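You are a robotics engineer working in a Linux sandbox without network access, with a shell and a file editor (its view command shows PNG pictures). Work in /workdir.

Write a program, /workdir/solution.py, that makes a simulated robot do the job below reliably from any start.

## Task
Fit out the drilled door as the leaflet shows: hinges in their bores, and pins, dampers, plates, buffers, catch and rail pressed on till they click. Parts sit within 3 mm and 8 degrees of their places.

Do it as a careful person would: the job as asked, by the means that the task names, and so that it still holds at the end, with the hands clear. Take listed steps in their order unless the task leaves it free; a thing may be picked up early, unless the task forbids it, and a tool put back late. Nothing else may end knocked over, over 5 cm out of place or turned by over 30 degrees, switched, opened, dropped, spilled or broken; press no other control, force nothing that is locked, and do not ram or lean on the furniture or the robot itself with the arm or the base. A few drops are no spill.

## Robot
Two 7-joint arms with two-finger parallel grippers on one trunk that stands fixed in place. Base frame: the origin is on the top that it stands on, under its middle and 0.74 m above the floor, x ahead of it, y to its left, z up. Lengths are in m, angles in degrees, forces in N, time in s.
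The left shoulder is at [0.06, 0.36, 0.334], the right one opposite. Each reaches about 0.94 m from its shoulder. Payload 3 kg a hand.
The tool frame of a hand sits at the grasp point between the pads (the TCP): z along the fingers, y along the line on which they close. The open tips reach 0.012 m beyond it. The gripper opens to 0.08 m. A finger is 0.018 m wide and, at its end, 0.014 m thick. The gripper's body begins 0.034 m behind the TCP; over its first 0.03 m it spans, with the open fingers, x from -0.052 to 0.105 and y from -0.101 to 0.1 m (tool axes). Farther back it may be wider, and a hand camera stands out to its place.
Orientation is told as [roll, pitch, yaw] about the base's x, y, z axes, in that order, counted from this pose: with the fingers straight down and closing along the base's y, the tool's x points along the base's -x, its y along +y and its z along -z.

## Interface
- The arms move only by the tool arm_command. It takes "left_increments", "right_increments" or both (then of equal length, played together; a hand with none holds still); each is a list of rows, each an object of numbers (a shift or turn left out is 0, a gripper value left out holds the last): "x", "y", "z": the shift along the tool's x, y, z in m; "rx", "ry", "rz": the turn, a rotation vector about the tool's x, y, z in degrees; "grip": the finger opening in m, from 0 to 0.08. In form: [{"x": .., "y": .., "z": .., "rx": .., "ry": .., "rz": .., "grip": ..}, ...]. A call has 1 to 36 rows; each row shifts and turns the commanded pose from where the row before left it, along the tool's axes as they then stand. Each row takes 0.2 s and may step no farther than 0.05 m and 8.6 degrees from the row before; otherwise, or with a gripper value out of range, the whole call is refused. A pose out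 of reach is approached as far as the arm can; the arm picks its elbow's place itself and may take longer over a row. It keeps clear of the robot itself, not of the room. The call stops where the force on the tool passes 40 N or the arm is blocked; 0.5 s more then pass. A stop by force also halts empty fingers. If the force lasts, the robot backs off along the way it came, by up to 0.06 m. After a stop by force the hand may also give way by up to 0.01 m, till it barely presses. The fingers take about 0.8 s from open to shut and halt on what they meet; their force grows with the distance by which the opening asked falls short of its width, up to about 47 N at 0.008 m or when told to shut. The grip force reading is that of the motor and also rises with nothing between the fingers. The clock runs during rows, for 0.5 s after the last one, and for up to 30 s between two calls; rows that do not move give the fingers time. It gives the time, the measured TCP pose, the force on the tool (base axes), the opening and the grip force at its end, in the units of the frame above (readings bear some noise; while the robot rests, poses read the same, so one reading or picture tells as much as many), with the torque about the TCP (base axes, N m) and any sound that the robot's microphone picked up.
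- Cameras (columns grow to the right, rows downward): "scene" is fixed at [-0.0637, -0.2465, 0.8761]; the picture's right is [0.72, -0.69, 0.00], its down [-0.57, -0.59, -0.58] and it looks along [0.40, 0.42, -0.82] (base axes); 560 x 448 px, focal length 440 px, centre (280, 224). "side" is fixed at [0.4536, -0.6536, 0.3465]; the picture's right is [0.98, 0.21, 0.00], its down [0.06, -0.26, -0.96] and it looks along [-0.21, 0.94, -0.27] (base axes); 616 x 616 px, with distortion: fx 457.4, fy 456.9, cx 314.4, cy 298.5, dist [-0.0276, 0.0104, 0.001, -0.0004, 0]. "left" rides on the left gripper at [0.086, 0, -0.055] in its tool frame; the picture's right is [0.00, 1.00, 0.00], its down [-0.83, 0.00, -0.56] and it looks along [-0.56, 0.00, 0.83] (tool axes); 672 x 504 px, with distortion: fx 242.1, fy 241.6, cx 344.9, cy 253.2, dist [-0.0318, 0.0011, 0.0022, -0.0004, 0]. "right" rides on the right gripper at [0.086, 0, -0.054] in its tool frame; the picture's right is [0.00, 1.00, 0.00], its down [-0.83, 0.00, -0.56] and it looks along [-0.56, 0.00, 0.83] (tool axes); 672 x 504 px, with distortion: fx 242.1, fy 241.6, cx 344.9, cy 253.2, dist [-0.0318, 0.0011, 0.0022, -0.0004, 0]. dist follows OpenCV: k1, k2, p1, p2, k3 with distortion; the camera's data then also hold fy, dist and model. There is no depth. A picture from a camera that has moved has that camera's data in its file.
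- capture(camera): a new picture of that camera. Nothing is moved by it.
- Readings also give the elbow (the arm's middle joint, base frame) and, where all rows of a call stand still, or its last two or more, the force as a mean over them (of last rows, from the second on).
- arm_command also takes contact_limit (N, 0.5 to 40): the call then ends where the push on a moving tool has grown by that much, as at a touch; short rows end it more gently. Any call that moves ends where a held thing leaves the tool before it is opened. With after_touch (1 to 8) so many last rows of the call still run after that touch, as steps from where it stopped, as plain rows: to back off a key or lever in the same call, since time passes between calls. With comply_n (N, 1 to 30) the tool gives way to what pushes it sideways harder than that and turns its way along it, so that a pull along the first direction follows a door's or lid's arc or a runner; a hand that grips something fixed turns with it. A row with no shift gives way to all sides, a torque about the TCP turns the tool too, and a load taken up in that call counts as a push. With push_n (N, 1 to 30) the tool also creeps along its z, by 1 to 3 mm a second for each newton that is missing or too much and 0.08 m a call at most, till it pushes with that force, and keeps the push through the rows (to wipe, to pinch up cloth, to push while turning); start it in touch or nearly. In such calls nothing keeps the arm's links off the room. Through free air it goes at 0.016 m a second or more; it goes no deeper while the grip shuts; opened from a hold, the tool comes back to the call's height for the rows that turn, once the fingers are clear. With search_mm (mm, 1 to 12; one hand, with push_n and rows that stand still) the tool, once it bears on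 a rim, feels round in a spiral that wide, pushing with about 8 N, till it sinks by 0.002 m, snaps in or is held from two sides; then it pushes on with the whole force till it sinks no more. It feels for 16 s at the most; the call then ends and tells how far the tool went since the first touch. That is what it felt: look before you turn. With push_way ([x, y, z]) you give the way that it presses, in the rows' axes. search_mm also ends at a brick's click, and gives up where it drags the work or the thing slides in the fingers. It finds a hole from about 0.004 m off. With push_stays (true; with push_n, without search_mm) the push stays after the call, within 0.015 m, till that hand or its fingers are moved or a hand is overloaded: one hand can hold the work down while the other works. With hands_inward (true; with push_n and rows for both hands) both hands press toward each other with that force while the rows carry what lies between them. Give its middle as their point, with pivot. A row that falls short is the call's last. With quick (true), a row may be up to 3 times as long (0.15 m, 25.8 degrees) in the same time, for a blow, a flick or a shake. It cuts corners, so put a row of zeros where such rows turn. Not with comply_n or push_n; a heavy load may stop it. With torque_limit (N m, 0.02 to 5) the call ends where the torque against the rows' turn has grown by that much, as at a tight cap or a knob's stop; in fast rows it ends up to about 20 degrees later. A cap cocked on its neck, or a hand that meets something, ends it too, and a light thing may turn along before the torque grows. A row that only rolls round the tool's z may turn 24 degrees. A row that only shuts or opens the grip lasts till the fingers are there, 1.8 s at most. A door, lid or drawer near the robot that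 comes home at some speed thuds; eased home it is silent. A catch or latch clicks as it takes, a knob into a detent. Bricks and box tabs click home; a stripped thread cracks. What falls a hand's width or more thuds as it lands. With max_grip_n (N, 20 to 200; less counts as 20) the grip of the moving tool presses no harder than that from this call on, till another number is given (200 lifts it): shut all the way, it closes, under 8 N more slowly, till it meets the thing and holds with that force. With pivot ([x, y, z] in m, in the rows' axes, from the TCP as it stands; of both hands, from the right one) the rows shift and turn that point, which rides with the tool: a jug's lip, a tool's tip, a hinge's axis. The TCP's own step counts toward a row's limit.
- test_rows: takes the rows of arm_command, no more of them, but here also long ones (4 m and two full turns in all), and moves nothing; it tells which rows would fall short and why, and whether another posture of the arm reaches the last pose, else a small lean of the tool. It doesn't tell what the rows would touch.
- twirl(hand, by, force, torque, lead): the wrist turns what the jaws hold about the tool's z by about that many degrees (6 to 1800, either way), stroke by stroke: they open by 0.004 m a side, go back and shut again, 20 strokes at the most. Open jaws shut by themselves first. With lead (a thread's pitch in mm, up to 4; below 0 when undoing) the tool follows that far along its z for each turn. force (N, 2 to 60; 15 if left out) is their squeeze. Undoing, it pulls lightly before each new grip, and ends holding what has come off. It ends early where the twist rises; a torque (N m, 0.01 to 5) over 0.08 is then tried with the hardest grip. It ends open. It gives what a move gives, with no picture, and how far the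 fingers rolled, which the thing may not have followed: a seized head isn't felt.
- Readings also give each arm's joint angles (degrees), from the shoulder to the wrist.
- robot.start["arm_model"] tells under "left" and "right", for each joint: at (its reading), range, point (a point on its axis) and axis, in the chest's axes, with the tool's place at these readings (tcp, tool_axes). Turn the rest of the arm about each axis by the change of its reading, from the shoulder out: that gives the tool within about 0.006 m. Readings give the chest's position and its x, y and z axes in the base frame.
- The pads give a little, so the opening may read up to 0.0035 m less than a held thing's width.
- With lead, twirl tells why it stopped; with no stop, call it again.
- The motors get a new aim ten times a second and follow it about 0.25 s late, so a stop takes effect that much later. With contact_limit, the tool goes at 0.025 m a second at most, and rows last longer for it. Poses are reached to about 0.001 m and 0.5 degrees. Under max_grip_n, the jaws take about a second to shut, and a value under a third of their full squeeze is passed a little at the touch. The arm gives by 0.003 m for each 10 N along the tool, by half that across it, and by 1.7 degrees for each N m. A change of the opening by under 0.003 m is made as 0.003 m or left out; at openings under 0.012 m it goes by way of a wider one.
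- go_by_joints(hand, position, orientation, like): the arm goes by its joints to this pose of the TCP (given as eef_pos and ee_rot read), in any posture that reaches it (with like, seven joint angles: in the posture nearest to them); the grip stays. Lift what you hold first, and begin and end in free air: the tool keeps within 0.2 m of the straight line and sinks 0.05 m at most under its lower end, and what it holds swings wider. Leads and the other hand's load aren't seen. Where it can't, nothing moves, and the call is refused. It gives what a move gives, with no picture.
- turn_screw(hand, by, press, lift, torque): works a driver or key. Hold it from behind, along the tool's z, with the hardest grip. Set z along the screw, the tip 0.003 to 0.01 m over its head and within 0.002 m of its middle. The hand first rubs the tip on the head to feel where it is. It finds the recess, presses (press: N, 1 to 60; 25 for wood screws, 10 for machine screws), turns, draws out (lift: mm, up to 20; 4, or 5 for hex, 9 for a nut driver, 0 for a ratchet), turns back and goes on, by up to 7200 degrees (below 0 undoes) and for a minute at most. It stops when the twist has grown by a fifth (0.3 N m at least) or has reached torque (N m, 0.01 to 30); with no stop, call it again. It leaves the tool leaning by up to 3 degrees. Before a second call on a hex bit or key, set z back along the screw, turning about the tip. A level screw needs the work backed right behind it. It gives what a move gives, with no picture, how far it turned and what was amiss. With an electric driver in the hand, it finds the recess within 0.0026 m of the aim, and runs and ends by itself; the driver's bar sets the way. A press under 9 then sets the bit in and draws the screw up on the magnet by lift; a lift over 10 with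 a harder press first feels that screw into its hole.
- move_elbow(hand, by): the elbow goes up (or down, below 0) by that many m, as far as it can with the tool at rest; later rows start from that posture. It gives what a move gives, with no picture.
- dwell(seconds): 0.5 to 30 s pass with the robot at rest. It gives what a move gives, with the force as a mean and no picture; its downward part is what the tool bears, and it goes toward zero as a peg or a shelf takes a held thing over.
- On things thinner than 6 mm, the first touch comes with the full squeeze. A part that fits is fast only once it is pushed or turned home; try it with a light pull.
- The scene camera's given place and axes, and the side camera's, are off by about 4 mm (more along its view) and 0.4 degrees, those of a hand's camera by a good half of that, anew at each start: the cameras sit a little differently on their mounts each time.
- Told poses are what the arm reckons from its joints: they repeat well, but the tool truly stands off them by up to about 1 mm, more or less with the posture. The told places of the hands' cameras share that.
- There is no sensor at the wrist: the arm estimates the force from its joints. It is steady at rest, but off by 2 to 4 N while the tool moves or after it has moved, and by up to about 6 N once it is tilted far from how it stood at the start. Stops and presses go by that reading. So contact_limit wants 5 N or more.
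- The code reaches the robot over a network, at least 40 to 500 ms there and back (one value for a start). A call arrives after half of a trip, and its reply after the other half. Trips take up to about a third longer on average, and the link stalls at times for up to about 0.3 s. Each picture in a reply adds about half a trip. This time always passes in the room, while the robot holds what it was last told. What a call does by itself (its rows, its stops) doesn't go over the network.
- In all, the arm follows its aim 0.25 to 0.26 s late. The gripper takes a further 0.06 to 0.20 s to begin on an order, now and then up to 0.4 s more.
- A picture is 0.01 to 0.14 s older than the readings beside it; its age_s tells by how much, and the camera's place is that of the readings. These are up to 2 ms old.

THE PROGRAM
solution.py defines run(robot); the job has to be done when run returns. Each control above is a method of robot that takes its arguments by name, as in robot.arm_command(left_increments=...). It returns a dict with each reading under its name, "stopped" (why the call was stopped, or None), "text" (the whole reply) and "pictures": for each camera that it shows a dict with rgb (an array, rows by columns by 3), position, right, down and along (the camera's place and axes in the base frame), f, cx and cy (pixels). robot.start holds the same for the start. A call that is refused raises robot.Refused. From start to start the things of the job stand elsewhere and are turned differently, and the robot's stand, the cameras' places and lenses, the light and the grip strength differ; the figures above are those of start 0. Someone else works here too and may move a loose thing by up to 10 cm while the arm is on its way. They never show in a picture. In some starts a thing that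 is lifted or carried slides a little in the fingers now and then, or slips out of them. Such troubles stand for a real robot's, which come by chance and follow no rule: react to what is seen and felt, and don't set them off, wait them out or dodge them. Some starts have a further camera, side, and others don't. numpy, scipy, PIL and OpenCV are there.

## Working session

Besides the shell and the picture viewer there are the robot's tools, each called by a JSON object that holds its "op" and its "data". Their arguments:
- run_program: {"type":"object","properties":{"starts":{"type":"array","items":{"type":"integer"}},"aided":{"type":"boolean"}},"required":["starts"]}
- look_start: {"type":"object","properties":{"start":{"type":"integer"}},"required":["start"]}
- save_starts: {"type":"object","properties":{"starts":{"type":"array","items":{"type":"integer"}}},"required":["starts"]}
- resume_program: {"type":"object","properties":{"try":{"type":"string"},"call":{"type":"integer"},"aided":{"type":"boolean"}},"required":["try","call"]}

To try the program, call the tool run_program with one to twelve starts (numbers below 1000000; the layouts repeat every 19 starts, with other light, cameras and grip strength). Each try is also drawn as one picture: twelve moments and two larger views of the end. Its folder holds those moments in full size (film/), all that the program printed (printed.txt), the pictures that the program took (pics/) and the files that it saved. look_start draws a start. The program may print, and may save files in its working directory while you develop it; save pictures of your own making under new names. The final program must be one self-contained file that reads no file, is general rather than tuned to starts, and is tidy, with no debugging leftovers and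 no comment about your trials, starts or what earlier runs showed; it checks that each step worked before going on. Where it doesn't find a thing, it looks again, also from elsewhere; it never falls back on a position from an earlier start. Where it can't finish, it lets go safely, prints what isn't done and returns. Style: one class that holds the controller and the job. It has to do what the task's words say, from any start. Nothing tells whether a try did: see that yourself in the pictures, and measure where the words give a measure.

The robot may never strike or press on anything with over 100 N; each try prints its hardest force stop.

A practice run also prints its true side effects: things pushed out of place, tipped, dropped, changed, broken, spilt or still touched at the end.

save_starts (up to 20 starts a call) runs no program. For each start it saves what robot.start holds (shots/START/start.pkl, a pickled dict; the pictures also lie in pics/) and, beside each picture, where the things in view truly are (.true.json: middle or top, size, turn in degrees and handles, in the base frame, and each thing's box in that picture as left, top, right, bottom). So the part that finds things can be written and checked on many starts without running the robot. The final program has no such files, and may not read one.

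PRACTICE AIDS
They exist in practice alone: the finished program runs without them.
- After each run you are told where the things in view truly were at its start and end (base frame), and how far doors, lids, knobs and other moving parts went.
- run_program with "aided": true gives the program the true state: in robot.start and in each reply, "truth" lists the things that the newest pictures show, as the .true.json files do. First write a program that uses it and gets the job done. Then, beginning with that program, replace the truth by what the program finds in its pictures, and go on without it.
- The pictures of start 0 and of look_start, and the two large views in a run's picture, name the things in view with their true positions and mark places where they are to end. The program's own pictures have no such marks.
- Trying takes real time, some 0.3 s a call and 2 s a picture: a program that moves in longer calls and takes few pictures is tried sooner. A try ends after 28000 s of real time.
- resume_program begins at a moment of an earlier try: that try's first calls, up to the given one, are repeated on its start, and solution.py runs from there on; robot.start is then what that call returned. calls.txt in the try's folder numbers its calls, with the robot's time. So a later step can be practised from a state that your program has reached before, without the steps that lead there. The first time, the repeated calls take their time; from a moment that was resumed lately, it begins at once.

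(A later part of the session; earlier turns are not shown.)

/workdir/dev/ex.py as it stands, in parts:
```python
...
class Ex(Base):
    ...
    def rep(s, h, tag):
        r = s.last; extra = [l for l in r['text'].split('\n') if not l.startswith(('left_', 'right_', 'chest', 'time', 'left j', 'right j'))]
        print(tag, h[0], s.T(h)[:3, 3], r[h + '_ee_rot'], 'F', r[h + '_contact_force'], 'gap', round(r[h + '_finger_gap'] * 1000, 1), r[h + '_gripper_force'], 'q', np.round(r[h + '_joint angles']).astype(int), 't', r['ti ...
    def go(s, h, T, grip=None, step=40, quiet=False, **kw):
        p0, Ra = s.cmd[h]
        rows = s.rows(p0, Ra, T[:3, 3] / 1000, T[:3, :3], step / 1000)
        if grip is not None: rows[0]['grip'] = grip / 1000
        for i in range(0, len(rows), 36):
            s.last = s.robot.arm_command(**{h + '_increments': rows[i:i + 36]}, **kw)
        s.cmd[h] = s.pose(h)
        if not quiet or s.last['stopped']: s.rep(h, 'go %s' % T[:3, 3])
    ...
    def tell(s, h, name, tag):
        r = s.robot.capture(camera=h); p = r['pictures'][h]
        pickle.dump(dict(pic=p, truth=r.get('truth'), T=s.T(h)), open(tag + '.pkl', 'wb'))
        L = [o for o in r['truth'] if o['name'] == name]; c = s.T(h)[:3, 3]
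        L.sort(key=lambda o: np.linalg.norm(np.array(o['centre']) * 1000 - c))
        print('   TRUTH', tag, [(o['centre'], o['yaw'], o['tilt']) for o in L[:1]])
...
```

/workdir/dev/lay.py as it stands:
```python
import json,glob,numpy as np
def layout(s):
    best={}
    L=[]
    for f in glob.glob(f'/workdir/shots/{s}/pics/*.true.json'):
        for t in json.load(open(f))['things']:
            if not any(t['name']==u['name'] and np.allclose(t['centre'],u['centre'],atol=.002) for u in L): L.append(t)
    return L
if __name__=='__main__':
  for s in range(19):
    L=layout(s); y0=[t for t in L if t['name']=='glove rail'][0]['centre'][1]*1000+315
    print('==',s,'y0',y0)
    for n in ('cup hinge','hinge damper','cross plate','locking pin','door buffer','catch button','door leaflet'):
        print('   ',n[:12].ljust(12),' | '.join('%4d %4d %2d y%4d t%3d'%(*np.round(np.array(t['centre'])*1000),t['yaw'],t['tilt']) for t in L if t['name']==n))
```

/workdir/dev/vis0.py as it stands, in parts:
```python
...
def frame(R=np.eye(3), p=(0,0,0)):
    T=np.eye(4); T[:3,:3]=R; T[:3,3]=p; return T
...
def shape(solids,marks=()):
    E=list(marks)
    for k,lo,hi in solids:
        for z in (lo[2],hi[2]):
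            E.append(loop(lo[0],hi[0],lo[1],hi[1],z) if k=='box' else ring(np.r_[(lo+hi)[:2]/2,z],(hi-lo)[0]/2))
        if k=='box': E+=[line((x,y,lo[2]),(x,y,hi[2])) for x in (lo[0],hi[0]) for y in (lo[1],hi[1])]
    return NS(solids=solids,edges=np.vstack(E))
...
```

```bash
mkdir -p /workdir/dev/src && cd /workdir/dev/src && cat > a_geo.py <<'E'
"""Fits out a drilled cabinet door with two arms, guided by the hand cameras.

Lengths are in mm, angles in degrees, forces in N; poses are 4 x 4 matrices in the base frame.
A solid is a box or cylinder: its pose, with the half sizes and a "round" flag in the last row.
"""
import heapq
from itertools import product
from types import SimpleNamespace as Record

import cv2
import numpy as np
from scipy.spatial.transform import Rotation

X, Y, Z = np.eye(3)


class Setback(Exception):
    """A step did not go as planned and has to be tried afresh."""


# ---------------------------------------------------------------- geometry

def shift(vector):
    vector = np.asarray(vector, float)
    pose = np.tile(np.eye(4), vector.shape[:-1] + (1, 1))
    pose[..., :3, 3] = vector
    return pose


def turn(axis, angle=1.0):
    vector = np.multiply.outer(angle, axis)
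    pose = shift(0 * vector)
    pose[..., :3, :3] = Rotation.from_rotvec(vector.reshape(-1, 3), degrees=True).as_matrix().reshape(
        vector.shape + (3,))
    return pose


def turn_vector(pose):
    return Rotation.from_matrix(pose[..., :3, :3]).as_rotvec(degrees=True)


def put(pose, points):
    return np.asarray(points) @ np.swapaxes(pose[..., :3, :3], -1, -2) + (
        pose[:3, 3] if pose.ndim == 2 else pose[..., None, :3, 3])


def unit(vectors):
    vectors = np.asarray(vectors) + 1e-9
    return vectors / np.linalg.norm(vectors, axis=-1, keepdims=True)


def combine(*stacks):
    """All products of one pose from each stack."""
    poses = np.eye(4)[None]
    for stack in stacks:
        poses = (poses[:, None] @ np.reshape(stack, (-1, 4, 4))).reshape(-1, 4, 4)
    return poses


inv, norm = np.linalg.inv, np.linalg.norm
DOWN = turn(Y, 180)


def box(x0, x1, y0, y1, z0, z1, pose=np.eye(4), is_round=False):
    solid = pose @ shift([(x0 + x1) / 2, (y0 + y1) / 2, (z0 + z1) / 2])
    solid[3] = abs(x1 - x0) / 2, abs(y1 - y0) / 2, abs(z1 - z0) / 2, is_round
    return solid


def cylinder(radius, z0, z1, pose=np.eye(4)):
    return box(-radius, radius, -radius, radius, z0, z1, pose, True)


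def place(pose, solids):
    frames = np.array(solids)
    frames[..., 3, :] = 0, 0, 0, 1
    placed = pose[..., None, :, :] @ frames
    placed[..., 3, :] = np.asarray(solids)[..., 3, :]
    return placed


def grown(solids, margin):
    solids = np.array(solids)
    solids[..., 3, :3] += margin
    return solids


def clearance(bodies, obstacles, far=20.0):
    """The gap between each body (a stack of solids) and the obstacles, by separating axes."""
    a, b = bodies.reshape(-1, 4, 4), np.reshape(obstacles, (-1, 4, 4))
    gaps = np.full(len(a), far)
    if len(a):
        size_a, size_b = ((abs(s[:, :3, :3]) * s[:, 3:, :3]).sum(2) for s in (a, b))
        low, high = (a[:, :3, 3] - size_a).min(0) - far, (a[:, :3, 3] + size_a).max(0) + far
        near = ((b[:, :3, 3] + size_b > low) & (b[:, :3, 3] - size_b < high)).all(1)
        b, size_b = b[near], size_b[near]
        i, j = np.nonzero(np.logical_and.reduce(
            [abs(a[:, k, 3:] - b[:, k, 3]) - size_a[:, k:k + 1] - size_b[:, k] < far for k in range(3)]))
        for start in range(0, len(i), 20000):
            chunk = slice(start, start + 20000)
            np.minimum.at(gaps, i[chunk], separation(a[i[chunk]], b[j[chunk]]))
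    return gaps.reshape(bodies.shape[:-2]).min(-1)


def separation(a, b):
    apart = (a[:, :3, 3] - b[:, :3, 3])[:, None]
    u, v = a[:, :3, :3].transpose(0, 2, 1), b[:, :3, :3].transpose(0, 2, 1)
    radial = [apart - w[:, 2:] * (apart * w[:, 2:]).sum(2, keepdims=True) for w in (u, v)]
    axes = unit(np.concatenate([u, v, np.cross(u[:, :, None], v[:, None]).reshape(-1, 9, 3), *radial], 1))
    gap = abs((axes * apart).sum(2))
    for s in (a, b):
        x, y, z = np.moveaxis(abs(axes @ s[:, :3, :3]) * s[:, 3:, :3], 2, 0)
        gap -= z + np.where(s[:, 3, 3:] > 0, np.hypot(x, y), x + y)
    return gap.max(1)


def blocked(points, eye, solids):
    """Which points have one of the solids between them and the eye."""
    solids = np.reshape(solids, (-1, 4, 4))
    half = solids[:, 3:, :3] - 0.1
    start = (points - solids[:, None, :3, 3]) @ solids[:, :3, :3]
    ray = (eye - points) @ solids[:, :3, :3] + 1e-9
    first, last = (-half * np.sign(ray) - start) / ray, (half * np.sign(ray) - start) / ray
    r = solids[:, 3, 3] > 0
    a, b = (ray[r, :, :2] ** 2).sum(2), (start[r, :, :2] * ray[r, :, :2]).sum(2)
    root = np.sqrt(np.maximum(b * b - a * ((start[r, :, :2] ** 2).sum(2) - half[r, :, 0] ** 2), 0))
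    first[r, :, :2], last[r, :, :2] = ((-b - root) / a)[..., None], ((-b + root) / a)[..., None]
    return (np.minimum(last.min(2), 1) > np.maximum(first.max(2), 0) + 1e-5).any(0)


# ---------------------------------------------------------------- the robot

UPPER_ARM, FOREARM, HAND = np.array([[82.5, 0, 316], [-82.5, 0, 384], [-88, 0, 207]])
ACROSS = turn(X, 90)
PALM = np.array([
    box(-21, 21, -104, 104, -60, -32), box(-34, 34, -106, 106, -140, -56), box(-55, -20, -23, 23, -83, -36),
    box(-18, 18, -17, 17, -19, 17, shift([88, 0, -65]) @ turn(Y, -34)), box(30, 85, -10, 10, -100, -68),
    cylinder(52, -295, -100)])


def fingers(opening):
    return np.array([box(-width, width, side * opening / 2, side * (opening / 2 + thickness), z0, z1)
                     for width, thickness, z0, z1 in ((9, 14.5, -2, 12), (10, 21, -14, -2), (11, 27, -34, -14))
                     for side in (1, -1)])


def hand_solids(opening):
    return np.concatenate([fingers(opening), PALM])


def arm_frames(arm, joints):
    """The frames of the upper arm, the forearm, the wrist and the tool."""
    q = np.moveaxis(joints * arm.signs, -1, 0)
    upper = shift(arm.shoulder) @ turn(Z, q[0]) @ turn(Y, q[1]) @ turn(Z, q[2])
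    fore = upper @ shift(UPPER_ARM) @ turn(Y, q[3])
    wrist = fore @ shift(FOREARM) @ turn(Z, q[4]) @ turn(Y, q[5])
    return upper, fore, wrist, wrist @ shift(HAND) @ turn(Z, q[6])


def arm_solids(arm, joints):
    """The solids of the upper arm, those of the forearm, and the tool's pose."""
    upper, fore, wrist, tool = arm_frames(arm, joints)
    upper = place(upper, [cylinder(65, 0, 290), cylinder(65, -115, 115, shift(UPPER_ARM) @ ACROSS)])
    lower = [place(fore, [cylinder(65, 60, 384, shift([-82.5, 0, 0]))]), place(wrist, [cylinder(58, -130, 130, ACROSS)])]
    return upper, np.concatenate(lower, -3), tool


def postures(arm, poses):
    """For each tool pose, the joint angles of many postures that reach it and the strain of each."""
    q7 = np.arange(arm.limits[6, 0] + 4, arm.limits[6, 1], 6.0) * arm.signs[6]
    wrist = poses[:, None] @ turn(Z, -q7)
    reach = ((poses[:, None, None, :3, 3] - arm.shoulder) @ wrist[..., :3, :3])[..., 0, :] - HAND
    a, b = norm(UPPER_ARM), norm(FOREARM)
    lean_a, lean_b = np.arctan2(UPPER_ARM[0], UPPER_ARM[2]), np.arctan2(FOREARM[0], FOREARM[2])
    with np.errstate(invalid="ignore"):
        q4 = lean_a - lean_b + np.arccos(((reach ** 2).sum(-1) - a * a - b * b) / (2 * a * b))
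        x, z = a * np.sin(lean_a - q4) + FOREARM[0], a * np.cos(lean_a - q4) + FOREARM[2]
        q5 = np.arcsin(-reach[..., 1] / x)
    i, j = np.nonzero(np.isfinite(q5))
    q5 = np.stack([q5[i, j], np.pi - q5[i, j]], 1)
    q6 = np.arctan2(x[i, j, None] * np.cos(q5), z[i, j, None]) - np.arctan2(reach[i, j, :1], reach[i, j, 2:])
    q4, q5, q6 = np.degrees(np.broadcast_arrays(q4[i, j, None], q5, q6))
    upper = wrist[i, j, None] @ turn(Y, -q6) @ turn(Z, -q5) @ turn(Y, -q4)
    q1, q2, q3 = np.degrees([np.arctan2(upper[..., 1, 2], upper[..., 0, 2]), np.arccos(np.clip(upper[..., 2, 2], -1, 1)),
                             np.arctan2(upper[..., 2, 1], -upper[..., 2, 0])])
    found = np.stack([q1, q2, q3, q4, q5, q6, 0 * q1 + q7[j, None]], -1)
    found = np.concatenate([found, found * [1, -1, 1, 1, 1, 1, 1] + [180, 0, 180, 0, 0, 0, 0]], 1) * arm.signs
    middle, span = arm.limits.mean(1), np.diff(arm.limits)[:, 0] / 2
    found = (found - middle + 180) % 360 - 180 + middle
    room = span - abs(found - middle)
    elbow_drop = np.tile(1 - upper[..., 2, :3] @ UPPER_ARM / a, 2)
    load = (3 * np.exp(-np.maximum(room, 0) / [12, 8, 12, 6, 12, 10, 12]).sum(-1) + 1.5 * elbow_drop
            + 3 * np.exp((30 - found[..., 3]) / 8) + (found[..., 4] / 110) ** 2)
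    joints, strain = np.zeros((len(poses), len(q7), 4, 7)), np.full((len(poses), len(q7), 4), np.inf)
    joints[i, j], strain[i, j] = found, np.where(room.min(-1) > 3, load, np.inf)
    return joints.reshape(len(poses), -1, 7), strain.reshape(len(poses), -1)


def best_postures(arm, poses, near, pull=0.003):
    """The easiest posture for each pose, drawn towards the joint angles near, and its cost."""
    joints, cost = postures(arm, poses)
    cost = cost + pull * norm(joints - np.reshape(near, (-1, 1, 7)), axis=2)
    best = np.arange(len(poses)), cost.argmin(1)
    return joints[best], cost[best]
E
cat > /tmp/t.py <<'E'
import sys,pickle,time; sys.path.insert(0,'/workdir/dev/src')
from a_geo import *
np.set_printoptions(precision=1,suppress=True,linewidth=150)
d=pickle.load(open('/workdir/shots/0/start.pkl','rb'))
for h in ('left','right'):
    m=d['arm_model'][h]; s=np.sign(m['axis'][0][2])
    arm=Record(signs=np.array([s,1,s,1,s,1,s]),limits=np.array(m['range']),shoulder=1000*(np.array(d['chest position'])+m['point'][1]))
    q=np.array(d[h+'_joint angles']); T=arm_frames(arm,q)[3]; print(T[:3,3],d[h+'_eef_pos'],turn_vector(T@DOWN))
    print(q,best_postures(arm,T[None],q))
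    J,c=postures(arm,T[None]); ok=np.isfinite(c[0]); print(ok.sum(),abs(arm_frames(arm,J[0][ok])[3]-T).max())
    P=combine(shift([[r,arm.shoulder[1],25] for r in (210,260,310,360,600,800,850)]),turn(Z,[0,90]),DOWN)
    t=time.time(); J,c=best_postures(arm,P,q,0); print(np.c_[P[:,0,3],J,c],time.time()-t)
    t=time.time(); best_postures(arm,np.tile(P,(40,1,1)),q,0); print(len(P)*40,time.time()-t)
E
python /tmp/t.py
```

```text
[410.6 521.  294.3] [0.4102, 0.521, 0.2941] [ 0.   0.  -0.1]
[-26.8 -26.    2.1 151.    1.1  55.  -25.6] (array([[-25.4, -26. ,   0.7, 151. ,   0.3,  55. , -25. ]]), array([0.1]))
33 3.410605131648481e-13
[[ 210.    35.4   14.2  -13.1  170.5  143.6    5.4 -121.     4.2]
 [ 210.    35.4   14.2  -13.1  170.5  143.6    5.4  -31.     4.2]
 [ 260.    28.8   15.1   -6.9  166.2  125.1    2.2 -103.     2.5]
 [ 260.    28.8   15.1   -6.9  166.2  125.1    2.2  -13.     2.5]
 [ 310.    16.7   15.7    3.4  164.2   99.    -0.9  -79.     1.7]
 [ 310.    16.7   15.7    3.4  164.2   99.    -0.9   11.     1.7]
 [ 360.    31.5   16.9  -14.3  162.3   72.8    4.3  -55.     1.2]
 [ 360.    31.5   16.9  -14.3  162.3   72.8    4.3   35.     1.2]
 [ 600.     1.1   31.6   -1.   127.2    1.4   21.3   -1.     0.5]
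 [ 600.    15.    32.6  -12.9  126.6   18.4   22.5   77.     0.6]
 [ 800.     1.3   58.3   -1.8   74.     2.    47.7   -1.     1.1]
 [ 800.     9.1   59.3  -12.5   73.7   14.4   48.6   83.     1.3]
 [ 850.     1.4   73.    -2.8   46.2    3.1   60.8   -1.     2. ]
 [ 850.     1.4   73.    -2.8   46.2    3.1   60.8   89.     2.2]] 0.0037796497344970703
560 0.13834142684936523
[642.9  34.3 263.3] [0.6427, 0.0339, 0.2629] [ 0.  -0.1  0. ]
[29.6 31.1  5.7 84.7 -3.3 64.3 35.9] (array([[31.8, 31. ,  2.9, 84.7, -1.7, 64.3, 35. ]]), array([0.5]))
15 4.547473508864641e-13
[[ 210.    35.4   14.2  -13.1  170.5  143.6    5.4 -121.     4.2]
 [ 210.   -37.5   14.2   14.4  170.8 -142.4    5.8   29.     4.2]
 [ 260.    28.8   15.1   -6.9  166.2  125.1    2.2 -103.     2.5]
 [ 260.   -24.2   15.3    3.5  165.4 -127.9    1.2   17.     2.5]
 [ 310.    16.7   15.7    3.4  164.2   99.    -0.9  -79.     1.7]
 [ 310.    -6.1   16.5  -13.   163.2 -101.6   -3.7   -7.     1.7]
 [ 360.    31.5   16.9  -14.3  162.3   72.8    4.3  -55.     1.2]
 [ 360.   -46.4   19.    27.8  161.4  -79.     8.9  -31.     1.2]
 [ 600.     1.1   31.6   -1.   127.2    1.4   21.3   -1.     0.5]
 [ 600.     1.1   31.6   -1.   127.2    1.4   21.3  -91.     0.5]
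 [ 800.     1.3   58.3   -1.8   74.     2.    47.7   -1.     1.1]
 [ 800.     1.3   58.3   -1.8   74.     2.    47.7  -91.     1.1]
 [ 850.     1.4   73.    -2.8   46.2    3.1   60.8   -1.     2. ]
 [ 850.     1.4   73.    -2.8   46.2    3.1   60.8  -91.     2. ]] 0.0024793148040771484
560 0.08758068084716797
```

```bash
cd /workdir/dev/src && cat > b_things.py <<'E'
from a_geo import *


# ---------------------------------------------------------------- the things

def line(a, b, step):
    """Edge samples: rows of point, direction and length."""
    a, b = np.array([a, b], float)
    count = max(1, round(norm(b - a) / step))
    points = a + np.outer((np.arange(count) + 0.5) / count, b - a)
    return np.c_[points, np.tile(np.r_[unit(b - a), norm(b - a) / count], (count, 1))]


def ring(radius, pose, step=1.5):
    count = max(12, round(2 * np.pi * radius / step))
    spokes = pose @ turn(Z, np.arange(count) * 360 / count) @ shift(radius * X)
    return np.c_[spokes[:, :3, 3], spokes[:, :3, 1], np.full(count, 2 * np.pi * radius / count)]


def rectangle(x, y, pose, step=1.5):
    corners = put(pose, [[x, y, 0], [-x, y, 0], [-x, -y, 0], [x, -y, 0]])
    return np.vstack([line(corners[i - 1], corners[i], step) for i in range(4)])


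def shape(name, solids, marks=(), step=1.5, **details):
    edges = list(marks)
    for solid in solids:
        pose, (x, y, z, is_round) = np.r_[solid[:3], [[0, 0, 0, 1]]], solid[3]
        for end in (pose @ shift(z * Z), pose @ shift(-z * Z)):
            edges.append(ring(x, end, step) if is_round else rectangle(x, y, end, step))
        if not is_round:
            edges += [line(*put(pose, [[a, b, -z], [a, b, z]]), step) for a in (x, -x) for b in (y, -y)]
    edges = np.vstack(edges)
    middle = (edges[:, :3].min(0) + edges[:, :3].max(0)) / 2
    return Record(name=name, solids=np.array(solids), edges=edges, step=step, middle=middle, **details)


def at(x=0.0, y=0.0, z=0.0):
    return shift([x, y, z])


TABLE = box(-300, 900, -1000, 1000, -100, 0)
POLE = cylinder(60, 0, 900, at(-10))
BOARD = shape("board", [box(-155, 155, -380, 380, -9, 0), box(-135, 135, -254, -226, 0, 16),
                        box(-84, 84, -329, -301, 0, 16), box(-140, -112, -329, -301, 0, 16)],
              [ring(3.8, at(x, -240, 16)) for x in range(-115, 116, 46)], step=5)
HINGE_PLACES = [at(87.5, y, -12) for y in (105, -105)]
PIN_PLACES = [hinge @ at(-6, y, 1.5) for hinge in HINGE_PLACES for y in (24, -24)]
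DOOR = shape("door", [box(-110, 110, -180, 180, -18, 0)],
             [ring(radius, at(x, y * side)) for x, y, radius in (
                 (87.5, 105, 17.3), (81.5, 129, 3.8), (81.5, 81, 3.8), (-25, 64, 3.7), (-90, 155, 2.5))
              for side in (1, -1)] + [ring(4.8, at(-88))], step=5)
SLOPE = turn(Y, -54)
LEAFLET = shape("leaflet", [box(0, 328, -210, 210, -3, 0, SLOPE)], step=5)
LEAFLET_STAND = box(0, 328, -210, 210, -160, 0, SLOPE)

HINGE = shape("hinge", [cylinder(17, 0, 12), box(-15, 2, -33, 33, 12, 13.5), box(-4, 16, -10, 10, 13.5, 22),
                        box(3, 15, -8, 8, 22, 70)],
              [ring(4, at(-6, y, 13.5)) for y in (24, -24)] + [ring(2.75, at(3, 0, z) @ turn(Y, 90)) for z in (33, 57)])
DAMPER = shape("damper", [box(-8.75, 8.75, -10.75, 10.75, 0, 22), box(-21.75, -8.75, -8.5, 8.5, 0, 21)],
               [rectangle(6.15, 8.15, at(z=z)) for z in (0, 22)] + [ring(4.75, at(-15.5, 0, 21.5))])
PLATE = shape("plate", [box(-8.75, 8.75, -10.75, 10.75, 0, 24), box(8.75, 11.75, -26, 26, 6, 22)],
              [rectangle(6.15, 8.15, at(z=z)) for z in (0, 24)])
PIN = shape("pin", [cylinder(3.5, 0, 12), cylinder(6, 12, 22)])
BUFFER = shape("buffer", [cylinder(2.5, 0, 9), cylinder(7, 9, 20)])
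CATCH = shape("catch", [cylinder(4.5, 0, 10), cylinder(9, 10, 22)])
RAIL = shape("rail", [cylinder(6, -82, 82, at(z=45) @ ACROSS)] + [
    cylinder(radius, z0, z1, at(y=y)) for y in (64, -64) for radius, z0, z1 in ((3.5, 0, 11), (5, 11, 40))])
KINDS = {k.name: k for k in (HINGE, DAMPER, PLATE, PIN, BUFFER, CATCH, RAIL)}
E
cat > c_vis.py <<'E'
from b_things import *


# ---------------------------------------------------------------- seeing

def make_view(picture, correction, screens):
    axes = Rotation.from_matrix(np.transpose([picture[key] for key in ("right", "down", "along")])).as_rotvec(degrees=True)
    told = shift(1000 * np.array(picture["position"])) @ turn(axes)
    rgb = picture["rgb"].astype(np.float32)
    smooth = cv2.GaussianBlur(np.log(rgb + 25), (0, 0), 0.9)
    du, dv = (cv2.Sobel(smooth, -1, *order, scale=1 / 8) for order in ((1, 0), (0, 1)))
    tensor = np.dstack([(du * du - dv * dv).mean(2), (2 * du * dv).mean(2)])
    return Record(told=told, pose=told @ correction, rgb=rgb, tensor=tensor, screens=screens,
                  noise=np.sqrt(np.median(norm(tensor, axis=2))), distortion=picture.get("dist", np.zeros(5)),
                  focus=np.array([picture["f"], picture.get("fy", picture["f"])]),
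                  centre=np.array([picture["cx"], picture["cy"]]))


def project(view, points):
    local = (points - view.pose[:3, 3]) @ view.pose[:3, :3]
    x, y = np.moveaxis(np.clip(local[..., :2] / np.maximum(local[..., 2:], 1e-3), -2, 2), -1, 0)
    k1, k2, p1, p2, k3 = view.distortion
    r = x * x + y * y
    gain = 1 + r * (k1 + r * (k2 + r * k3))
    return np.stack([x * gain + 2 * p1 * x * y + p2 * (r + 2 * x * x),
                     y * gain + 2 * p2 * x * y + p1 * (r + 2 * y * y)], -1) * view.focus + view.centre
E
cat > d_ctl.py <<'E'
from c_vis import *

CAMERA = at(86, 0, -55) @ turn(Y, -34) @ turn(Z, 90)


class Ctl:
    def __init__(self, robot):
        self.robot = robot
        self.random = np.random.default_rng(0)
        self.arms = []
        for name, model in robot.start["arm_model"].items():
            sign = np.sign(model["axis"][0][2])
            self.arms.append(Record(
                name=name, signs=np.array([sign, 1] * 3 + [sign]), limits=np.array(model["range"]), load=None,
                shoulder=1000 * np.add(robot.start["chest position"], model["point"][1]), correction=np.eye(4)))
        self.fixed = [TABLE, POLE]
        for arm in self.arms:
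            foot = shift(arm.shoulder * [1, 1, 0])
            self.fixed += [cylinder(65, 0, 400, foot), cylinder(78, 0, 140, foot), box(-160, 0, -95, 95, 0, 140, foot)]
        self.things = []
        self.clicks = 0
        self.note(robot.start)

    # ------------------------------------------------------------ moving

    def note(self, reply):
        for arm in self.arms:
            roll, pitch, yaw = reply[arm.name + "_ee_rot"]
            arm.pose = (shift(1000 * np.array(reply[arm.name + "_eef_pos"]))
                        @ turn(Z, yaw) @ turn(Y, pitch) @ turn(X, roll) @ DOWN)
            arm.joints = np.array(reply[arm.name + "_joint angles"])
            arm.opening = 1000 * reply[arm.name + "_finger_gap"]
            arm.force = np.array(reply[arm.name + "_contact_force"])
            if arm.load:
                arm.load.pose = arm.pose @ inv(arm.grasp)
        self.clicks += any(row.startswith("heard") and ("snap" in row or "click" in row)
                           for row in reply["text"].splitlines())
        return reply

    def command(self, arm, rows, **options):
        return self.note(self.robot.arm_command(**{arm.name + "_increments": rows}, **options))

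    def glide(self, arm, goal, step=20, **options):
        """Moves the tool in a straight line; tells whether the move ran to its end."""
        change = inv(arm.pose) @ goal
        spin = turn_vector(change)
        count = int(max(norm(change[:3, 3]) / step, norm(spin) / 6)) + 1
        rows = [dict(zip(("x", "y", "z", "rx", "ry", "rz"),
                         np.r_[put(turn(spin, -i / count), change[:3, 3]) / 1000 / count, spin / count].tolist()))
                for i in range(count)]
        return not self.command(arm, rows, **options)["stopped"]

    def grip(self, arm, opening):
        self.command(arm, [{"grip": opening / 1000}])

    def other(self, arm):
        return self.arms[arm is self.arms[0]]

    def body(self, arm):
        upper, lower, _ = arm_solids(arm, arm.joints)
        return np.concatenate([upper, lower, place(arm.pose, hand_solids(arm.opening))])

    def scenery(self, *without):
        return np.concatenate([self.fixed] + [place(thing.pose, thing.shape.solids) for thing in self.things
                                              if not any(thing is one for one in without)])

    def room(self, arm, joints):
        """The clearance of the arm, with what it holds, at each of these joint angles."""
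        upper, lower, tool = arm_solids(arm, joints)
        carried = hand_solids(arm.opening)
        if arm.load:
            carried = np.concatenate([carried, place(inv(arm.grasp), arm.load.shape.solids)])
        partner = self.body(self.other(arm))
        return np.minimum(clearance(upper, partner), clearance(
            np.concatenate([lower, place(tool, carried)], 1), np.concatenate([self.scenery(arm.load), partner])))

    def passable(self, arm, start, end):
        count = int(abs(end - start).max() / 1.5) + 4
        way = np.linspace(start, end, count)
        room = self.room(arm, way)
        gone = np.linspace(0, norm(end - start), count)
        return (room > np.minimum(12, np.minimum(room[0] + gone / 2, room[-1] + gone[::-1] / 2) - 1.5)).all()

    def route(self, arm, goal):
        """Joint angles to pass through on a free and low way to the goal, or None."""
        if self.passable(arm, arm.joints, goal):
            return [goal]
        ends = np.array([arm.joints, goal])
        raised = combine(shift(np.outer([30, 70, 120, 200], Z)), arm_frames(arm, ends)[3])
        spots = self.random.uniform([250, -350, 120], [480, 350, 400], (60, 3)) + arm.shoulder * Y / 2
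        aloft = shift(spots) @ turn(Z, self.random.uniform(-150, 150, 60)) @ DOWN
        nodes, cost = best_postures(arm, np.concatenate([raised, aloft]), np.tile(ends, (34, 1)), pull=0.05)
        nodes = nodes[np.isfinite(cost)]
        nodes = np.concatenate([ends, nodes[self.room(arm, nodes) > 10]])
        toll = 15 + arm_frames(arm, nodes)[3][:, 2, 3] / (4 if arm.load else 20)
        queue, reached = [(0, 0, [0])], set()
        while queue:
            _, spent, path = heapq.heappop(queue)
            if path[-1] in reached or len(path) > 1 and not self.passable(arm, *nodes[path[-2:]]):
                continue
            if path[-1] == 1:
                return nodes[path[1:]]
            reached.add(path[-1])
            for i in set(range(len(nodes))) - reached if len(path) < 5 else ():
                total = spent + norm(nodes[i] - nodes[path[-1]]) + toll[i] * (i != 1)
                heapq.heappush(queue, (total + norm(nodes[i] - goal), total, path + [i]))

    def travel(self, arm, goal):
        """Goes to these joint angles round all that is known; tells whether it arrived."""
        route = self.route(arm, goal)
        for joints in () if route is None else route:
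            tool = arm_frames(arm, joints)[3]
            angles = Rotation.from_matrix((tool @ DOWN)[:3, :3]).as_euler("xyz", degrees=True)
            try:
                reply = self.note(self.robot.go_by_joints(hand=arm.name, position=(tool[:3, 3] / 1000).tolist(),
                                                          orientation=angles.tolist(), like=joints.tolist()))
            except self.robot.Refused as refusal:
                self.log("refused", joints, refusal)
                return False
            if reply["stopped"]:
                return False
        return route is not None

    def park(self, arm):
        side = np.sign(arm.shoulder[1])
        pose = at(330, 640 * side, 380) @ turn(Z, 45 * side) @ DOWN
        if norm(arm.pose[:3, 3] - pose[:3, 3]) > 20:
            self.travel(arm, best_postures(arm, pose[None], arm.joints, pull=0)[0][0])

    # ------------------------------------------------------------ looking

    def capture(self, arm):
        picture = self.robot.capture(camera=arm.name)["pictures"][arm.name]
        own = self.body(arm)
        own = own[norm(own[:, :3, 3] - put(arm.pose, CAMERA[:3, 3]), axis=1) > 50]
        return make_view(picture, arm.correction, np.concatenate([own, self.body(self.other(arm))]))

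    def observe(self, arm, points, distance, views=(), target=None):
        """Takes a picture that shows the points from about that distance and from a new side."""
        screens = np.concatenate([self.scenery(target), self.body(self.other(arm))])
        for count in (300, 1500):
            draw = self.random.uniform
            tools = turn(Z, draw(-180, 180, count)) @ DOWN @ turn(Y, draw(-25, 45, count)) @ turn(X, draw(-20, 20, count))
            bearing = unit(np.c_[draw(-0.5, 0.5, count), draw(-0.45, 0.1, count), np.ones(count)])
            aim = put(CAMERA, bearing * distance * draw(0.9, 1.1 + count / 3000, (count, 1)))
            tools = shift(self.random.choice(points, count)) @ tools @ shift(-aim)
            tools = tools[clearance(place(tools, hand_solids(arm.opening)), screens) >= 20]
            joints, cost = best_postures(arm, tools, arm.joints, pull=0.008)
            local = put(inv(tools @ CAMERA), points)
            worth = (abs(local[..., 0]) < 1.1 * local[..., 2]) & (abs(local[..., 1] / local[..., 2] + 0.35) < 0.55)
            worth = worth * np.minimum(1, distance / norm(local, axis=2)) ** 2
            eyes = (tools @ CAMERA)[:, None, :3, 3] + 0 * points
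            for view in views:
                alike = (unit(eyes - points) * unit(view.pose[:3, 3] - points)).sum(2)
                shown = in_sight(view, points, screens) * np.minimum(1, distance / norm(view.pose[:3, 3] - points, axis=1)) ** 2
                worth *= 1 - shown * (0.4 + 0.55 * np.exp(4 * (alike - 1)))
            for i in np.nonzero(np.isfinite(cost))[0]:
                worth[i] *= ~blocked(points, eyes[i], screens)
            cost -= 3 * np.log(worth.mean(1) + 1e-9)
            order = np.argsort(cost)[:40]
            order = order[cost[order] < 40]
            for i in order[self.room(arm, joints[order]) > 12][:4]:
                if self.travel(arm, joints[i]):
                    return self.capture(arm)


def in_sight(view, points, screens):
    pixels = project(view, points)
    inside = ((pixels > 6) & (pixels < np.array(view.rgb.shape[1::-1]) - 7)).all(-1)
    return inside & ~blocked(points, view.pose[:3, 3], np.concatenate([view.screens, screens]))
E
cat > ../devkit.py <<'E'
"""dev only: logging robot proxy"""
import sys,time,pickle,json,os; sys.path.insert(0,'/workdir/dev/src')
import numpy as np
np.set_printoptions(precision=1,suppress=True,linewidth=200)
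class Spy:
    def __init__(s,robot):
        s._r=robot; s.start=robot.start; s.Refused=robot.Refused; s.f=open('log.txt','w'); s.t0=time.time(); s.n=0; s.npic=0; s.truth=robot.start.get('truth'); s.last=robot.start
    def log(s,*a):
        print(*[round(x,2) if isinstance(x,float) else x for x in a],file=s.f,flush=True)
    def __getattr__(s,name):
        fn=getattr(s._r,name)
        def call(**kw):
            s.n+=1
            try: r=fn(**kw)
            except s.Refused as e:
                s.log('#%d'%s.n,name,'REFUSED',e,kw); raise
            if 'truth' in r: s.truth=r['truth']
            if name=='capture':
                s.npic+=1; return r
            if name=='test_rows':
                s.log('#%d'%s.n,name,r['text']); return r
            s.last=r
            h=kw.get('hand') or ('right' if 'right_increments' in kw else 'left')
            rows=kw.get(h+'_increments',[])
            d=np.array([sum(w.get(k,0) for w in rows)*1000 for k in 'xyz'])
            opt={k:(np.round(v,2).tolist() if k=='push_way' else v) for k,v in kw.items() if k not in ('hand','position','orientation','like',h+'_increments')}
            extra=[l for l in r['text'].split('\n') if not l.startswith(('left_','right_','chest','time','left j','right j'))]
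            extra=' | '.join(extra).replace("the force on the tool changed by as much as was asked; the commanded pose now lies on the row's line, as far along as the tool got",'TOUCH')
            p=np.array(r[h+'_eef_pos'])*1000
            if name=='go_by_joints': what='J err %s dq %.0f'%(p-np.array(kw['position'])*1000,abs(np.array(kw['like'])-r[h+'_joint angles']).max())
            else: what='%s x%d %s %s'%(d,len(rows),[round(w['grip']*1000,1) for w in rows if 'grip' in w][:1] or '',opt or '')
            s.log('#%d t%.0f w%.0f'%(s.n,r['time'],time.time()-s.t0),h[0].upper(),what,'->',p,np.round(r[h+'_ee_rot'],1),'F',np.array(r[h+'_contact_force']),'gap %.1f'%(r[h+'_finger_gap']*1000),'q',np.round(r[h+'_joint angles']).astype(int).tolist(),extra)
            return r
        return call
E
cat > ../collect.py <<'E'
from devkit import *
from d_ctl import *
from lay import layout
class Col(Ctl):
    def log(s,*a): s.robot.log(*a)
    def capture(s,arm):
        r=s.robot.capture(camera=arm.name); s.k=getattr(s,'k',0)+1
        own=s.body(arm); own=own[norm(own[:,:3,3]-put(arm.pose,CAMERA[:3,3]),axis=1)>50]
        scr=np.concatenate([own,s.body(s.other(arm))])
        pickle.dump(dict(pic=r['pictures'][arm.name],screens=scr,arm=arm.name,tag=s.tag,T=arm.pose,q=arm.joints,truth=r.get('truth')),open('v%03d.pkl'%s.k,'wb'))
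        return make_view(r['pictures'][arm.name],arm.correction,scr)
    def aided_world(s):
        T=s.robot.start['truth']; y0=[t for t in T if t['name']=='glove rail'][0]['centre'][1]*1000+315
        lf=[t for t in T if t['name']=='door leaflet'][0]
        s.fixed.append(place(at(lf['centre'][0]*1000,lf['centre'][1]*1000)@turn(Z,lf['yaw']+90)@at(-96.5),[grown(LEAFLET_STAND,4)])[0])
        s.things=[Record(shape=BOARD,pose=at(310,y0,9)),Record(shape=DOOR,pose=at(290,y0,27)),Record(shape=RAIL,pose=at(310,y0-315,14)@turn(Z,90))]
        s.y0=y0; s.loose=[]
        for t in T:
            if t['name'] in ('cup hinge','hinge damper','cross plate','locking pin','door buffer','catch button'):
                r=max(t['size'][:2] if t['tilt']<5 else t['size'])*500; lo,hi=np.array(t['foot_top_z'])*1000
                th=Record(shape=shape(t['name'],[cylinder(r,(lo-hi)/2,(hi-lo)/2)]),pose=shift(np.array(t['centre'])*1000),t=t); s.things.append(th); s.loose.append(th)
    def rise(s):
        for a in s.arms: s.glide(a,at(z=max(0,350-a.pose[2,3]))@a.pose)
def run(robot):
    c=Col(Spy(robot)); c.aided_world(); c.rise(); y0=c.y0
    for a in c.arms: c.park(a)
    for a in c.arms:
        side=np.sign(a.shoulder[1]); V=[]
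        c.tag='first'; c.observe(a,np.array([[x,y,30] for x in (200,400) for y in (-200,0,200,400)],float),380)
        c.tag='cal'
        for yaw,tilt,z in ((-90,0,130),(0,0,130),(90,0,130),(0,25,120),(0,-20,120)):
            P=at(310,y0-side*60,z)@turn(Z,yaw)@DOWN@turn(Y,tilt)
            q,cost=best_postures(a,P[None],a.joints)
            if np.isfinite(cost[0]) and c.room(a,q)[0]>8 and c.travel(a,q[0]): c.capture(a)
            else: c.log('no cal',yaw,tilt)
        pts=np.array([[x,y,30] for x in range(60,620,50) for y in y0+side*np.arange(0,560,50)],float)
        pts=pts[clearance(place(shift(pts),[cylinder(1,0,1)]),c.fixed)>0]
        c.tag='survey'
        for i in range(6):
            v=c.observe(a,pts,260,V); V+=[v] if v else []
        for i,th in enumerate(c.loose):
            if (th.pose[1,3]>y0+100)!=(side>0): continue
            c.tag='part%d %s'%(i,json.dumps(th.t)); V=[]
            for j in range(3):
                v=c.observe(a,th.pose[:3,3]+np.array([[0,0,4.],[6,0,6],[-6,0,6],[0,6,6],[0,-6,6]]),150,V,th); V+=[v] if v else []
                if not v: c.log('no view',c.tag)
        c.park(a)
E
cat > /workdir/solution.py <<'E'
import sys; sys.path.insert(0, '/workdir/dev')
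from collect import run
E
cat > ../fake.py <<'E'
"""kinematic stand-in for dry runs"""
from devkit import *
from d_ctl import *
class Fake:
    class Refused(Exception): pass
    def __init__(s,n):
        s.start=pickle.load(open(f'/workdir/shots/{n}/start.pkl','rb')); s.start['truth']=json.load(open(f'/workdir/shots/{n}/pics/000_scene.true.json'))['things']
        s.r=dict(s.start); s.r['text']=''; s.c=Ctl(s); s.arm={a.name:a for a in s.c.arms}
    def set(s,h,q):
        T=arm_frames(s.arm[h],q)[3]; s.r[h+'_joint angles']=list(q); s.r[h+'_eef_pos']=list(T[:3,3]/1000); s.r[h+'_ee_rot']=list(Rotation.from_matrix((T@DOWN)[:3,:3]).as_euler('xyz',degrees=True)); s.c.note(s.r); return dict(s.r)
    def go_by_joints(s,hand,position,orientation,like): return s.set(hand,np.array(like))
    def arm_command(s,**kw):
        h='left' if 'left_increments' in kw else 'right'; a=s.arm[h]; T=a.pose
        for w in kw[h+'_increments']:
            T=T@shift([w.get(k,0)*1000 for k in 'xyz'])@turn([w.get('r'+k,0) for k in 'xyz'])
            if 'grip' in w: s.r[h+'_finger_gap']=w['grip']
        return s.set(h,best_postures(a,T[None],a.joints,.1)[0][0])
    def capture(s,camera):
        p=dict(s.start['pictures'][camera]); C=s.arm[camera].pose@CAMERA; p.update(position=C[:3,3]/1000,right=C[:3,0],down=C[:3,1],along=C[:3,2]); return dict(pictures={camera:p})
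E
mkdir -p /tmp/w && cd /tmp/w && python - <<'E'
import sys; sys.path.insert(0,'/workdir/dev')
from fake import *; import collect
f=Fake(0); print(f.start['pictures']['left']['right'],f.start['pictures']['left']['down'],f.start['pictures']['left']['position'],f.capture('left')['pictures']['left']['down'],f.capture('left')['pictures']['left']['position']*1000)
collect.run(f)
E
cut -c1-200 log.txt | sed -e 's/J err \[[^]]*\] dq 0//' -e 's/F \[[^]]*\] gap 80.1//'
```

```text
[ 0.  1. -0.] [0.8 0.  0.6] [0.3 0.5 0.3] [0.8 0.  0.6] [324.2 521.  349.1]
#1 t0 w0 L [  0.    0.  -55.9] x3   -> [410.2 521.  350. ] [-0. -0.  0.]  q [-25, -30, 1, 145, 0, 64, -25] 
#2 t0 w0 R [  0.    0.  -87.1] x5   -> [642.7  33.9 350. ] [-0.  0. -0.]  q [31, 28, 4, 76, -2, 76, 35] 
#3 t0 w0 L  -> [330. 640. 380.] [ 0.  0. 45.]  q [-46, -30, 0, 141, 0, 69, -1] 
#4 t0 w0 R  -> [ 330. -640.  380.] [  0.   0. -45.]  q [-46, -30, 0, 141, 0, 69, -1] 
#5 t0 w0 L  -> [449.   -9.6 251.6] [10.9 33.1  2.7]  q [18, 24, 24, 98, 5, 91, 41] 
#7 t0 w0 L  -> [310. 135. 130.] [  0.  -0. -90.]  q [-11, -18, 62, 166, 36, 28, -73] 
#9 t0 w0 L  -> [310. 135. 130.] [ 0. -0. -0.]  q [-18, -23, 71, 165, 45, 31, 11] 
no cal 90 0
#11 t0 w0 L  -> [310. 135. 120.] [ 0. 25. -0.]  q [-54, -4, 91, 153, 24, 50, 17] 
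no cal 0 -20
#13 t0 w1 L  -> [418.8 439.4 220.9] [ -4.7  38.5 -29.4]  q [-81, -1, 77, 136, -15, 80, -25] 
#15 t0 w1 L  -> [348.  603.8 176.9] [-13.   39.3  16.4]  q [-93, 17, 54, 130, -12, 83, -7] 
#17 t0 w2 L  -> [545.6 644.2 186.9] [  -8.5   -7.3 -109.2]  q [-67, 23, 40, 114, -19, 60, -127] 
#19 t0 w2 L  -> [259.2 663.6 199.8] [ -4.5 -18.2 -50.1]  q [-65, -13, 2, 153, 19, 53, -127] 
#21 t0 w2 L  -> [332.4 210.6 239.5] [ -15.2   16.9 -119.8]  q [5, -28, 32, 157, -1, 64, -85] 
#23 t0 w3 L  -> [259.6 128.6 162.2] [  8.   41.  -50.6]  q [6, 2, 47, 144, -8, 76, 5] 
#25 t0 w3 L  -> [182.2 665.7 107.1] [ 7.8 28.7 71.1]  q [-34, 6, -32, 149, -2, 55, 5] 
#26 t0 w3 L  -> [182.2 665.7  77.1] [ 7.8 28.7 71.1]  q [-46, 11, -19, 149, -2, 50, 5] 
#28 t0 w3 L  -> [258.3 689.6  61.8] [ 16.    4.6 126.5]  q [-42, 14, -15, 147, 4, 36, 65] 
#30 t0 w3 L  -> [158.5 701.2  71.4] [  18.2    2.5 -176.3]  q [-45, 11, -29, 152, 22, 38, 89] 
#32 t0 w3 L  -> [363.8 486.6 102. ] [11.8 21.5 68.5]  q [-24, 3, -1, 153, 8, 48, 35] 
#34 t0 w3 L  -> [396.9 483.5  97.4] [-19.3 -15.3 -47.7]  q [-15, 5, -11, 152, 31, 42, -103] 
#36 t0 w3 L  -> [371.9 405.1 101.4] [  -9.1  -22.7 -138.4]  q [45, 3, -54, 155, 9, 48, -157] 
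#38 t0 w4 L  -> [442.6 536.1 111.3] [  -5.9  -13.2 -124. ]  q [24, 14, -48, 142, 18, 44, -163] 
#40 t0 w4 L  -> [413.9 565.4 102.7] [ -6.4 -11.6 -73. ]  q [6, 10, -37, 147, 26, 37, -127] 
#42 t0 w4 L  -> [485.3 536.9  82.3] [-1.2 -0.3 24.2]  q [13, 18, -32, 144, 28, 23, -19] 
#44 t0 w4 L  -> [281.5 531.2  65.5] [ 12.4  21.3 106.6]  q [12, 7, -51, 162, 32, 39, 35] 
#46 t0 w4 L  -> [241.5 537.8  65.6] [-6.1 35.7 55.8]  q [4, 13, -50, 157, 26, 53, -13] 
#48 t0 w4 L  -> [241.5 537.8 135.6] [-6.1 35.7 55.8]  q [-7, -9, -45, 159, 4, 62, 5] 
#49 t0 w4 L  -> [339.1   5.1 304.1] [  0.   -0.  -61.9]  q [-18, -35, 64, 137, 35, 65, -37] 
#50 t0 w4 L  -> [279.7 398.9 109.6] [ 1.4 -1.1 44. ]  q [-86, 15, 91, 161, 137, -26, -91] 
#51 t0 w4 L  -> [279.7 398.9  79.6] [ 1.4 -1.1 44. ]  q [-63, 15, 70, 163, 128, -20, -79] 
#53 t0 w5 L  -> [279.7 398.9 109.6] [ 1.4 -1.1 44. ]  q [-86, 15, 91, 161, 137, -26, -91] 
#54 t0 w5 L  -> [448.8 403.3 145.6] [-0.  -0.   9.6]  q [-83, -29, 85, 154, 49, 39, -31] 
#55 t0 w5 L  -> [479.9 303.  114.6] [-14.   -4.4   4.5]  q [-37, 6, 45, 154, 32, 17, -19] 
#57 t0 w5 L  -> [453.1 393.2  84.6] [-12.7  -1.5  -1. ]  q [-43, 9, 36, 156, 24, 19, -31] 
#59 t0 w5 L  -> [453.7 426.8 179.3] [ -0.    0.  -40.6]  q [-50, -13, 43, 155, 15, 35, -61] 
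#60 t0 w5 L  -> [420.6 265.4 110.2] [  -5.8  -10.8 -159.4]  q [-26, 3, 39, 153, -1, 37, -145] 
#62 t0 w5 L  -> [139.4 626.3  83. ] [-11.   22.9  29.1]  q [-75, 1, 4, 161, -10, 43, -31] 
#63 t0 w5 L  -> [139.4 626.3  53. ] [-11.   22.9  29.1]  q [-63, 8, -7, 160, -9, 37, -31] 
#65 t0 w5 L  -> [174.7 603.4  77. ] [ 8.1 33.8 94.4]  q [-74, 6, 6, 156, 8, 52, 17] 
#67 t0 w5 L  -> [132.6 594.8  71.7] [  16.7  -20.3 -132.8]  q [7, -35, -99, 163, -44, 51, -175] 
#69 t0 w5 L  -> [330. 640. 380.] [ 0.  0. 45.]  q [-46, -30, 0, 141, 0, 69, -1] 
#70 t0 w5 R  -> [296.   -4.  294.9] [ 10.2  14.9 -21.9]  q [29, -22, 21, 147, 32, 53, 53] 
#72 t0 w5 R  -> [310. 255. 130.] [ -0.  -0. -90.]  q [32, 43, 42, 99, -36, 52, -181] 
#74 t0 w5 R  -> [310. 255. 130.] [ 0. -0.  0.]  q [73, 34, -6, 101, 5, 45, 65] 
#76 t0 w5 R  -> [310. 255. 130.] [ 0.  0. 90.]  q [62, 34, 6, 101, -5, 45, -19] 
#78 t0 w5 R  -> [310. 255. 120.] [-0. 25.  0.]  q [54, 42, 10, 89, 17, 62, 53] 
no cal 0 -20
#80 t0 w6 R  -> [229.1  18.9 200.8] [-17.5  24.8  57.4]  q [59, 4, 12, 132, -13, 72, 17] 
#82 t0 w6 R  -> [ 467.1 -225.2  198. ] [ -9.4  19.1 -89.6]  q [49, -6, -37, 146, 24, 47, 83] 
#84 t0 w7 R  -> [ 445.7 -272.9  212.1] [ 19.7 -19.6  82.9]  q [58, -11, -54, 145, 16, 59, -91] 
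#86 t0 w7 R  -> [323.9  92.8 213.9] [  19.9   -8.7 -123. ]  q [82, 11, -17, 122, -18, 60, -163] 
#88 t0 w7 R  -> [443.2  15.1 259.2] [  -9.2  -21.9 -159.5]  q [55, 13, -17, 112, 20, 75, -169] 
#90 t0 w7 R  -> [186.2 112.  162. ] [   7.8  -18.7 -114.5]  q [84, 15, -8, 124, -3, 61, -169] 
#92 t0 w7 R  -> [186.2 112.  192. ] [   7.8  -18.7 -114.5]  q [85, 12, -9, 123, -3, 65, -169] 
#93 t0 w7 R  -> [227.9 -46.5  88.4] [   5.8  -19.2 -156.9]  q [89, 8, -28, 151, 16, 42, -157] 
#95 t0 w8 R  -> [277.4 -55.3  82.2] [ 6.1 11.3 82.8]  q [96, 10, -39, 152, 13, 34, -37] 
#97 t0 w8 R  -> [221.4 -30.3  97.3] [ -8.5 -15.3  12.8]  q [120, 3, -55, 160, -44, 22, 95] 
#99 t0 w8 R  -> [370.4 -45.2 118.3] [-11.7  -8.3  13.6]  q [91, 9, -42, 148, -19, 26, 53] 
#101 t0 w8 R  -> [333.3  34.8  73.2] [-13.3  -7.1  -2.2]  q [90, 23, -30, 135, -1, 33, 65] 
#103 t0 w8 R  -> [373.6  36.6  64.3] [  3.    9.8 126.8]  q [56, 23, -3, 131, -14, 32, -61] 
#105 t0 w8 R  -> [262.7  -7.7 105.4] [ 15.    7.9 113.4]  q [54, 9, 5, 144, 2, 44, -55] 
#107 t0 w8 R  -> [238.8 -29.7  83.5] [   7.9   -6.4 -118.4]  q [63, 6, 0, 156, -18, 26, -163] 
#109 t0 w8 R  -> [ 317.9 -109.5  192.7] [  -6.3  -22.  -167.8]  q [52, -10, -15, 151, 15, 57, -163] 
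#110 t0 w8 R  -> [ 317.9 -109.5   72.7] [  -6.3  -22.  -167.8]  q [47, 10, -6, 151, 27, 39, -175] 
#112 t0 w8 R  -> [ 308.9 -100.6  107.7] [   3.   -23.2 -139.5]  q [55, 6, -9, 147, 0, 50, -175] 
#114 t0 w8 R  -> [268.  -87.6 101.1] [  11.4  -24.9 -111.9]  q [57, 5, 1, 151, -21, 49, -175] 
#116 t0 w8 R  -> [ 316.  -119.5   79. ] [ 12.7 -21.4 136.9]  q [34, 8, 4, 153, 29, 40, -127] 
#118 t0 w8 R  -> [327.  -99.7  89.6] [ 11.1  -0.3 114.3]  q [53, 6, -9, 154, 10, 31, -79] 
#120 t0 w9 R  -> [327.  -99.7 159.6] [ 11.1  -0.3 114.3]  q [63, -7, -21, 154, 2, 43, -73] 
#121 t0 w9 R  -> [346.8 -78.9  90.2] [-10.6   7.4  22.1]  q [67, 10, -21, 148, -6, 34, 29] 
#123 t0 w9 R  -> [413.1 -49.6 125.1] [ 0.  -0.   7.7]  q [61, 9, -19, 143, 7, 28, 29] 
#124 t0 w9 R  -> [ 360.9 -224.9   75.1] [18.3 14.5 27.6]  q [27, 6, -7, 156, 28, 38, -31] 
#126 t0 w9 R  -> [479.4 -27.6 114.5] [-4.9 -2.2 60. ]  q [50, 18, -11, 133, -1, 25, -19] 
#127 t0 w9 R  -> [479.4 -27.6  84.5] [-4.9 -2.2 60. ]  q [49, 22, -9, 133, -1, 22, -19] 
#129 t0 w9 R  -> [479.4 -27.6 204.5] [-4.9 -2.2 60. ]  q [60, 7, -21, 132, -2, 38, -19] 
#130 t0 w9 R  -> [ 477.4 -142.6   52.9] [-12.1  -7.1 165.2]  q [-13, 26, 35, 143, -1, 14, -145] 
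#132 t0 w9 R  -> [ 477.4 -142.6  122.9] [-12.1  -7.1 165.2]  q [-23, 13, 47, 145, 10, 25, -151] 
#133 t0 w9 R  -> [434.2 -50.8 101.8] [  15.8  -17.4 -139.4]  q [17, 23, 27, 126, -31, 56, -157] 
#135 t0 w9 R  -> [ 282.6 -146.2  115.9] [ 18.4 -19.7 151. ]  q [-6, -2, 46, 156, 15, 51, -127] 
#137 t0 w9 R  -> [ 327.8 -204.3  139.9] [16.8 16.2 48.9]  q [17, -7, 10, 158, 14, 52, -31] 
#138 t0 w9 R  -> [ 327.8 -204.3   69.9] [16.8 16.2 48.9]  q [8, 6, 19, 158, 12, 38, -31] 
#140 t0 w9 R  -> [ 327.8 -204.3  139.9] [16.8 16.2 48.9]  q [17, -7, 10, 158, 14, 52, -31] 
#141 t0 w9 R  -> [ 295.8 -110.9   76.9] [ 6.7 13.4  4.2]  q [36, 4, 9, 160, 33, 25, 11] 
#143 t0 w9 R  -> [ 330. -640.  380.] [  0.   0. -45.]  q [-46, -30, 0, 141, 0, 69, -1] 
```

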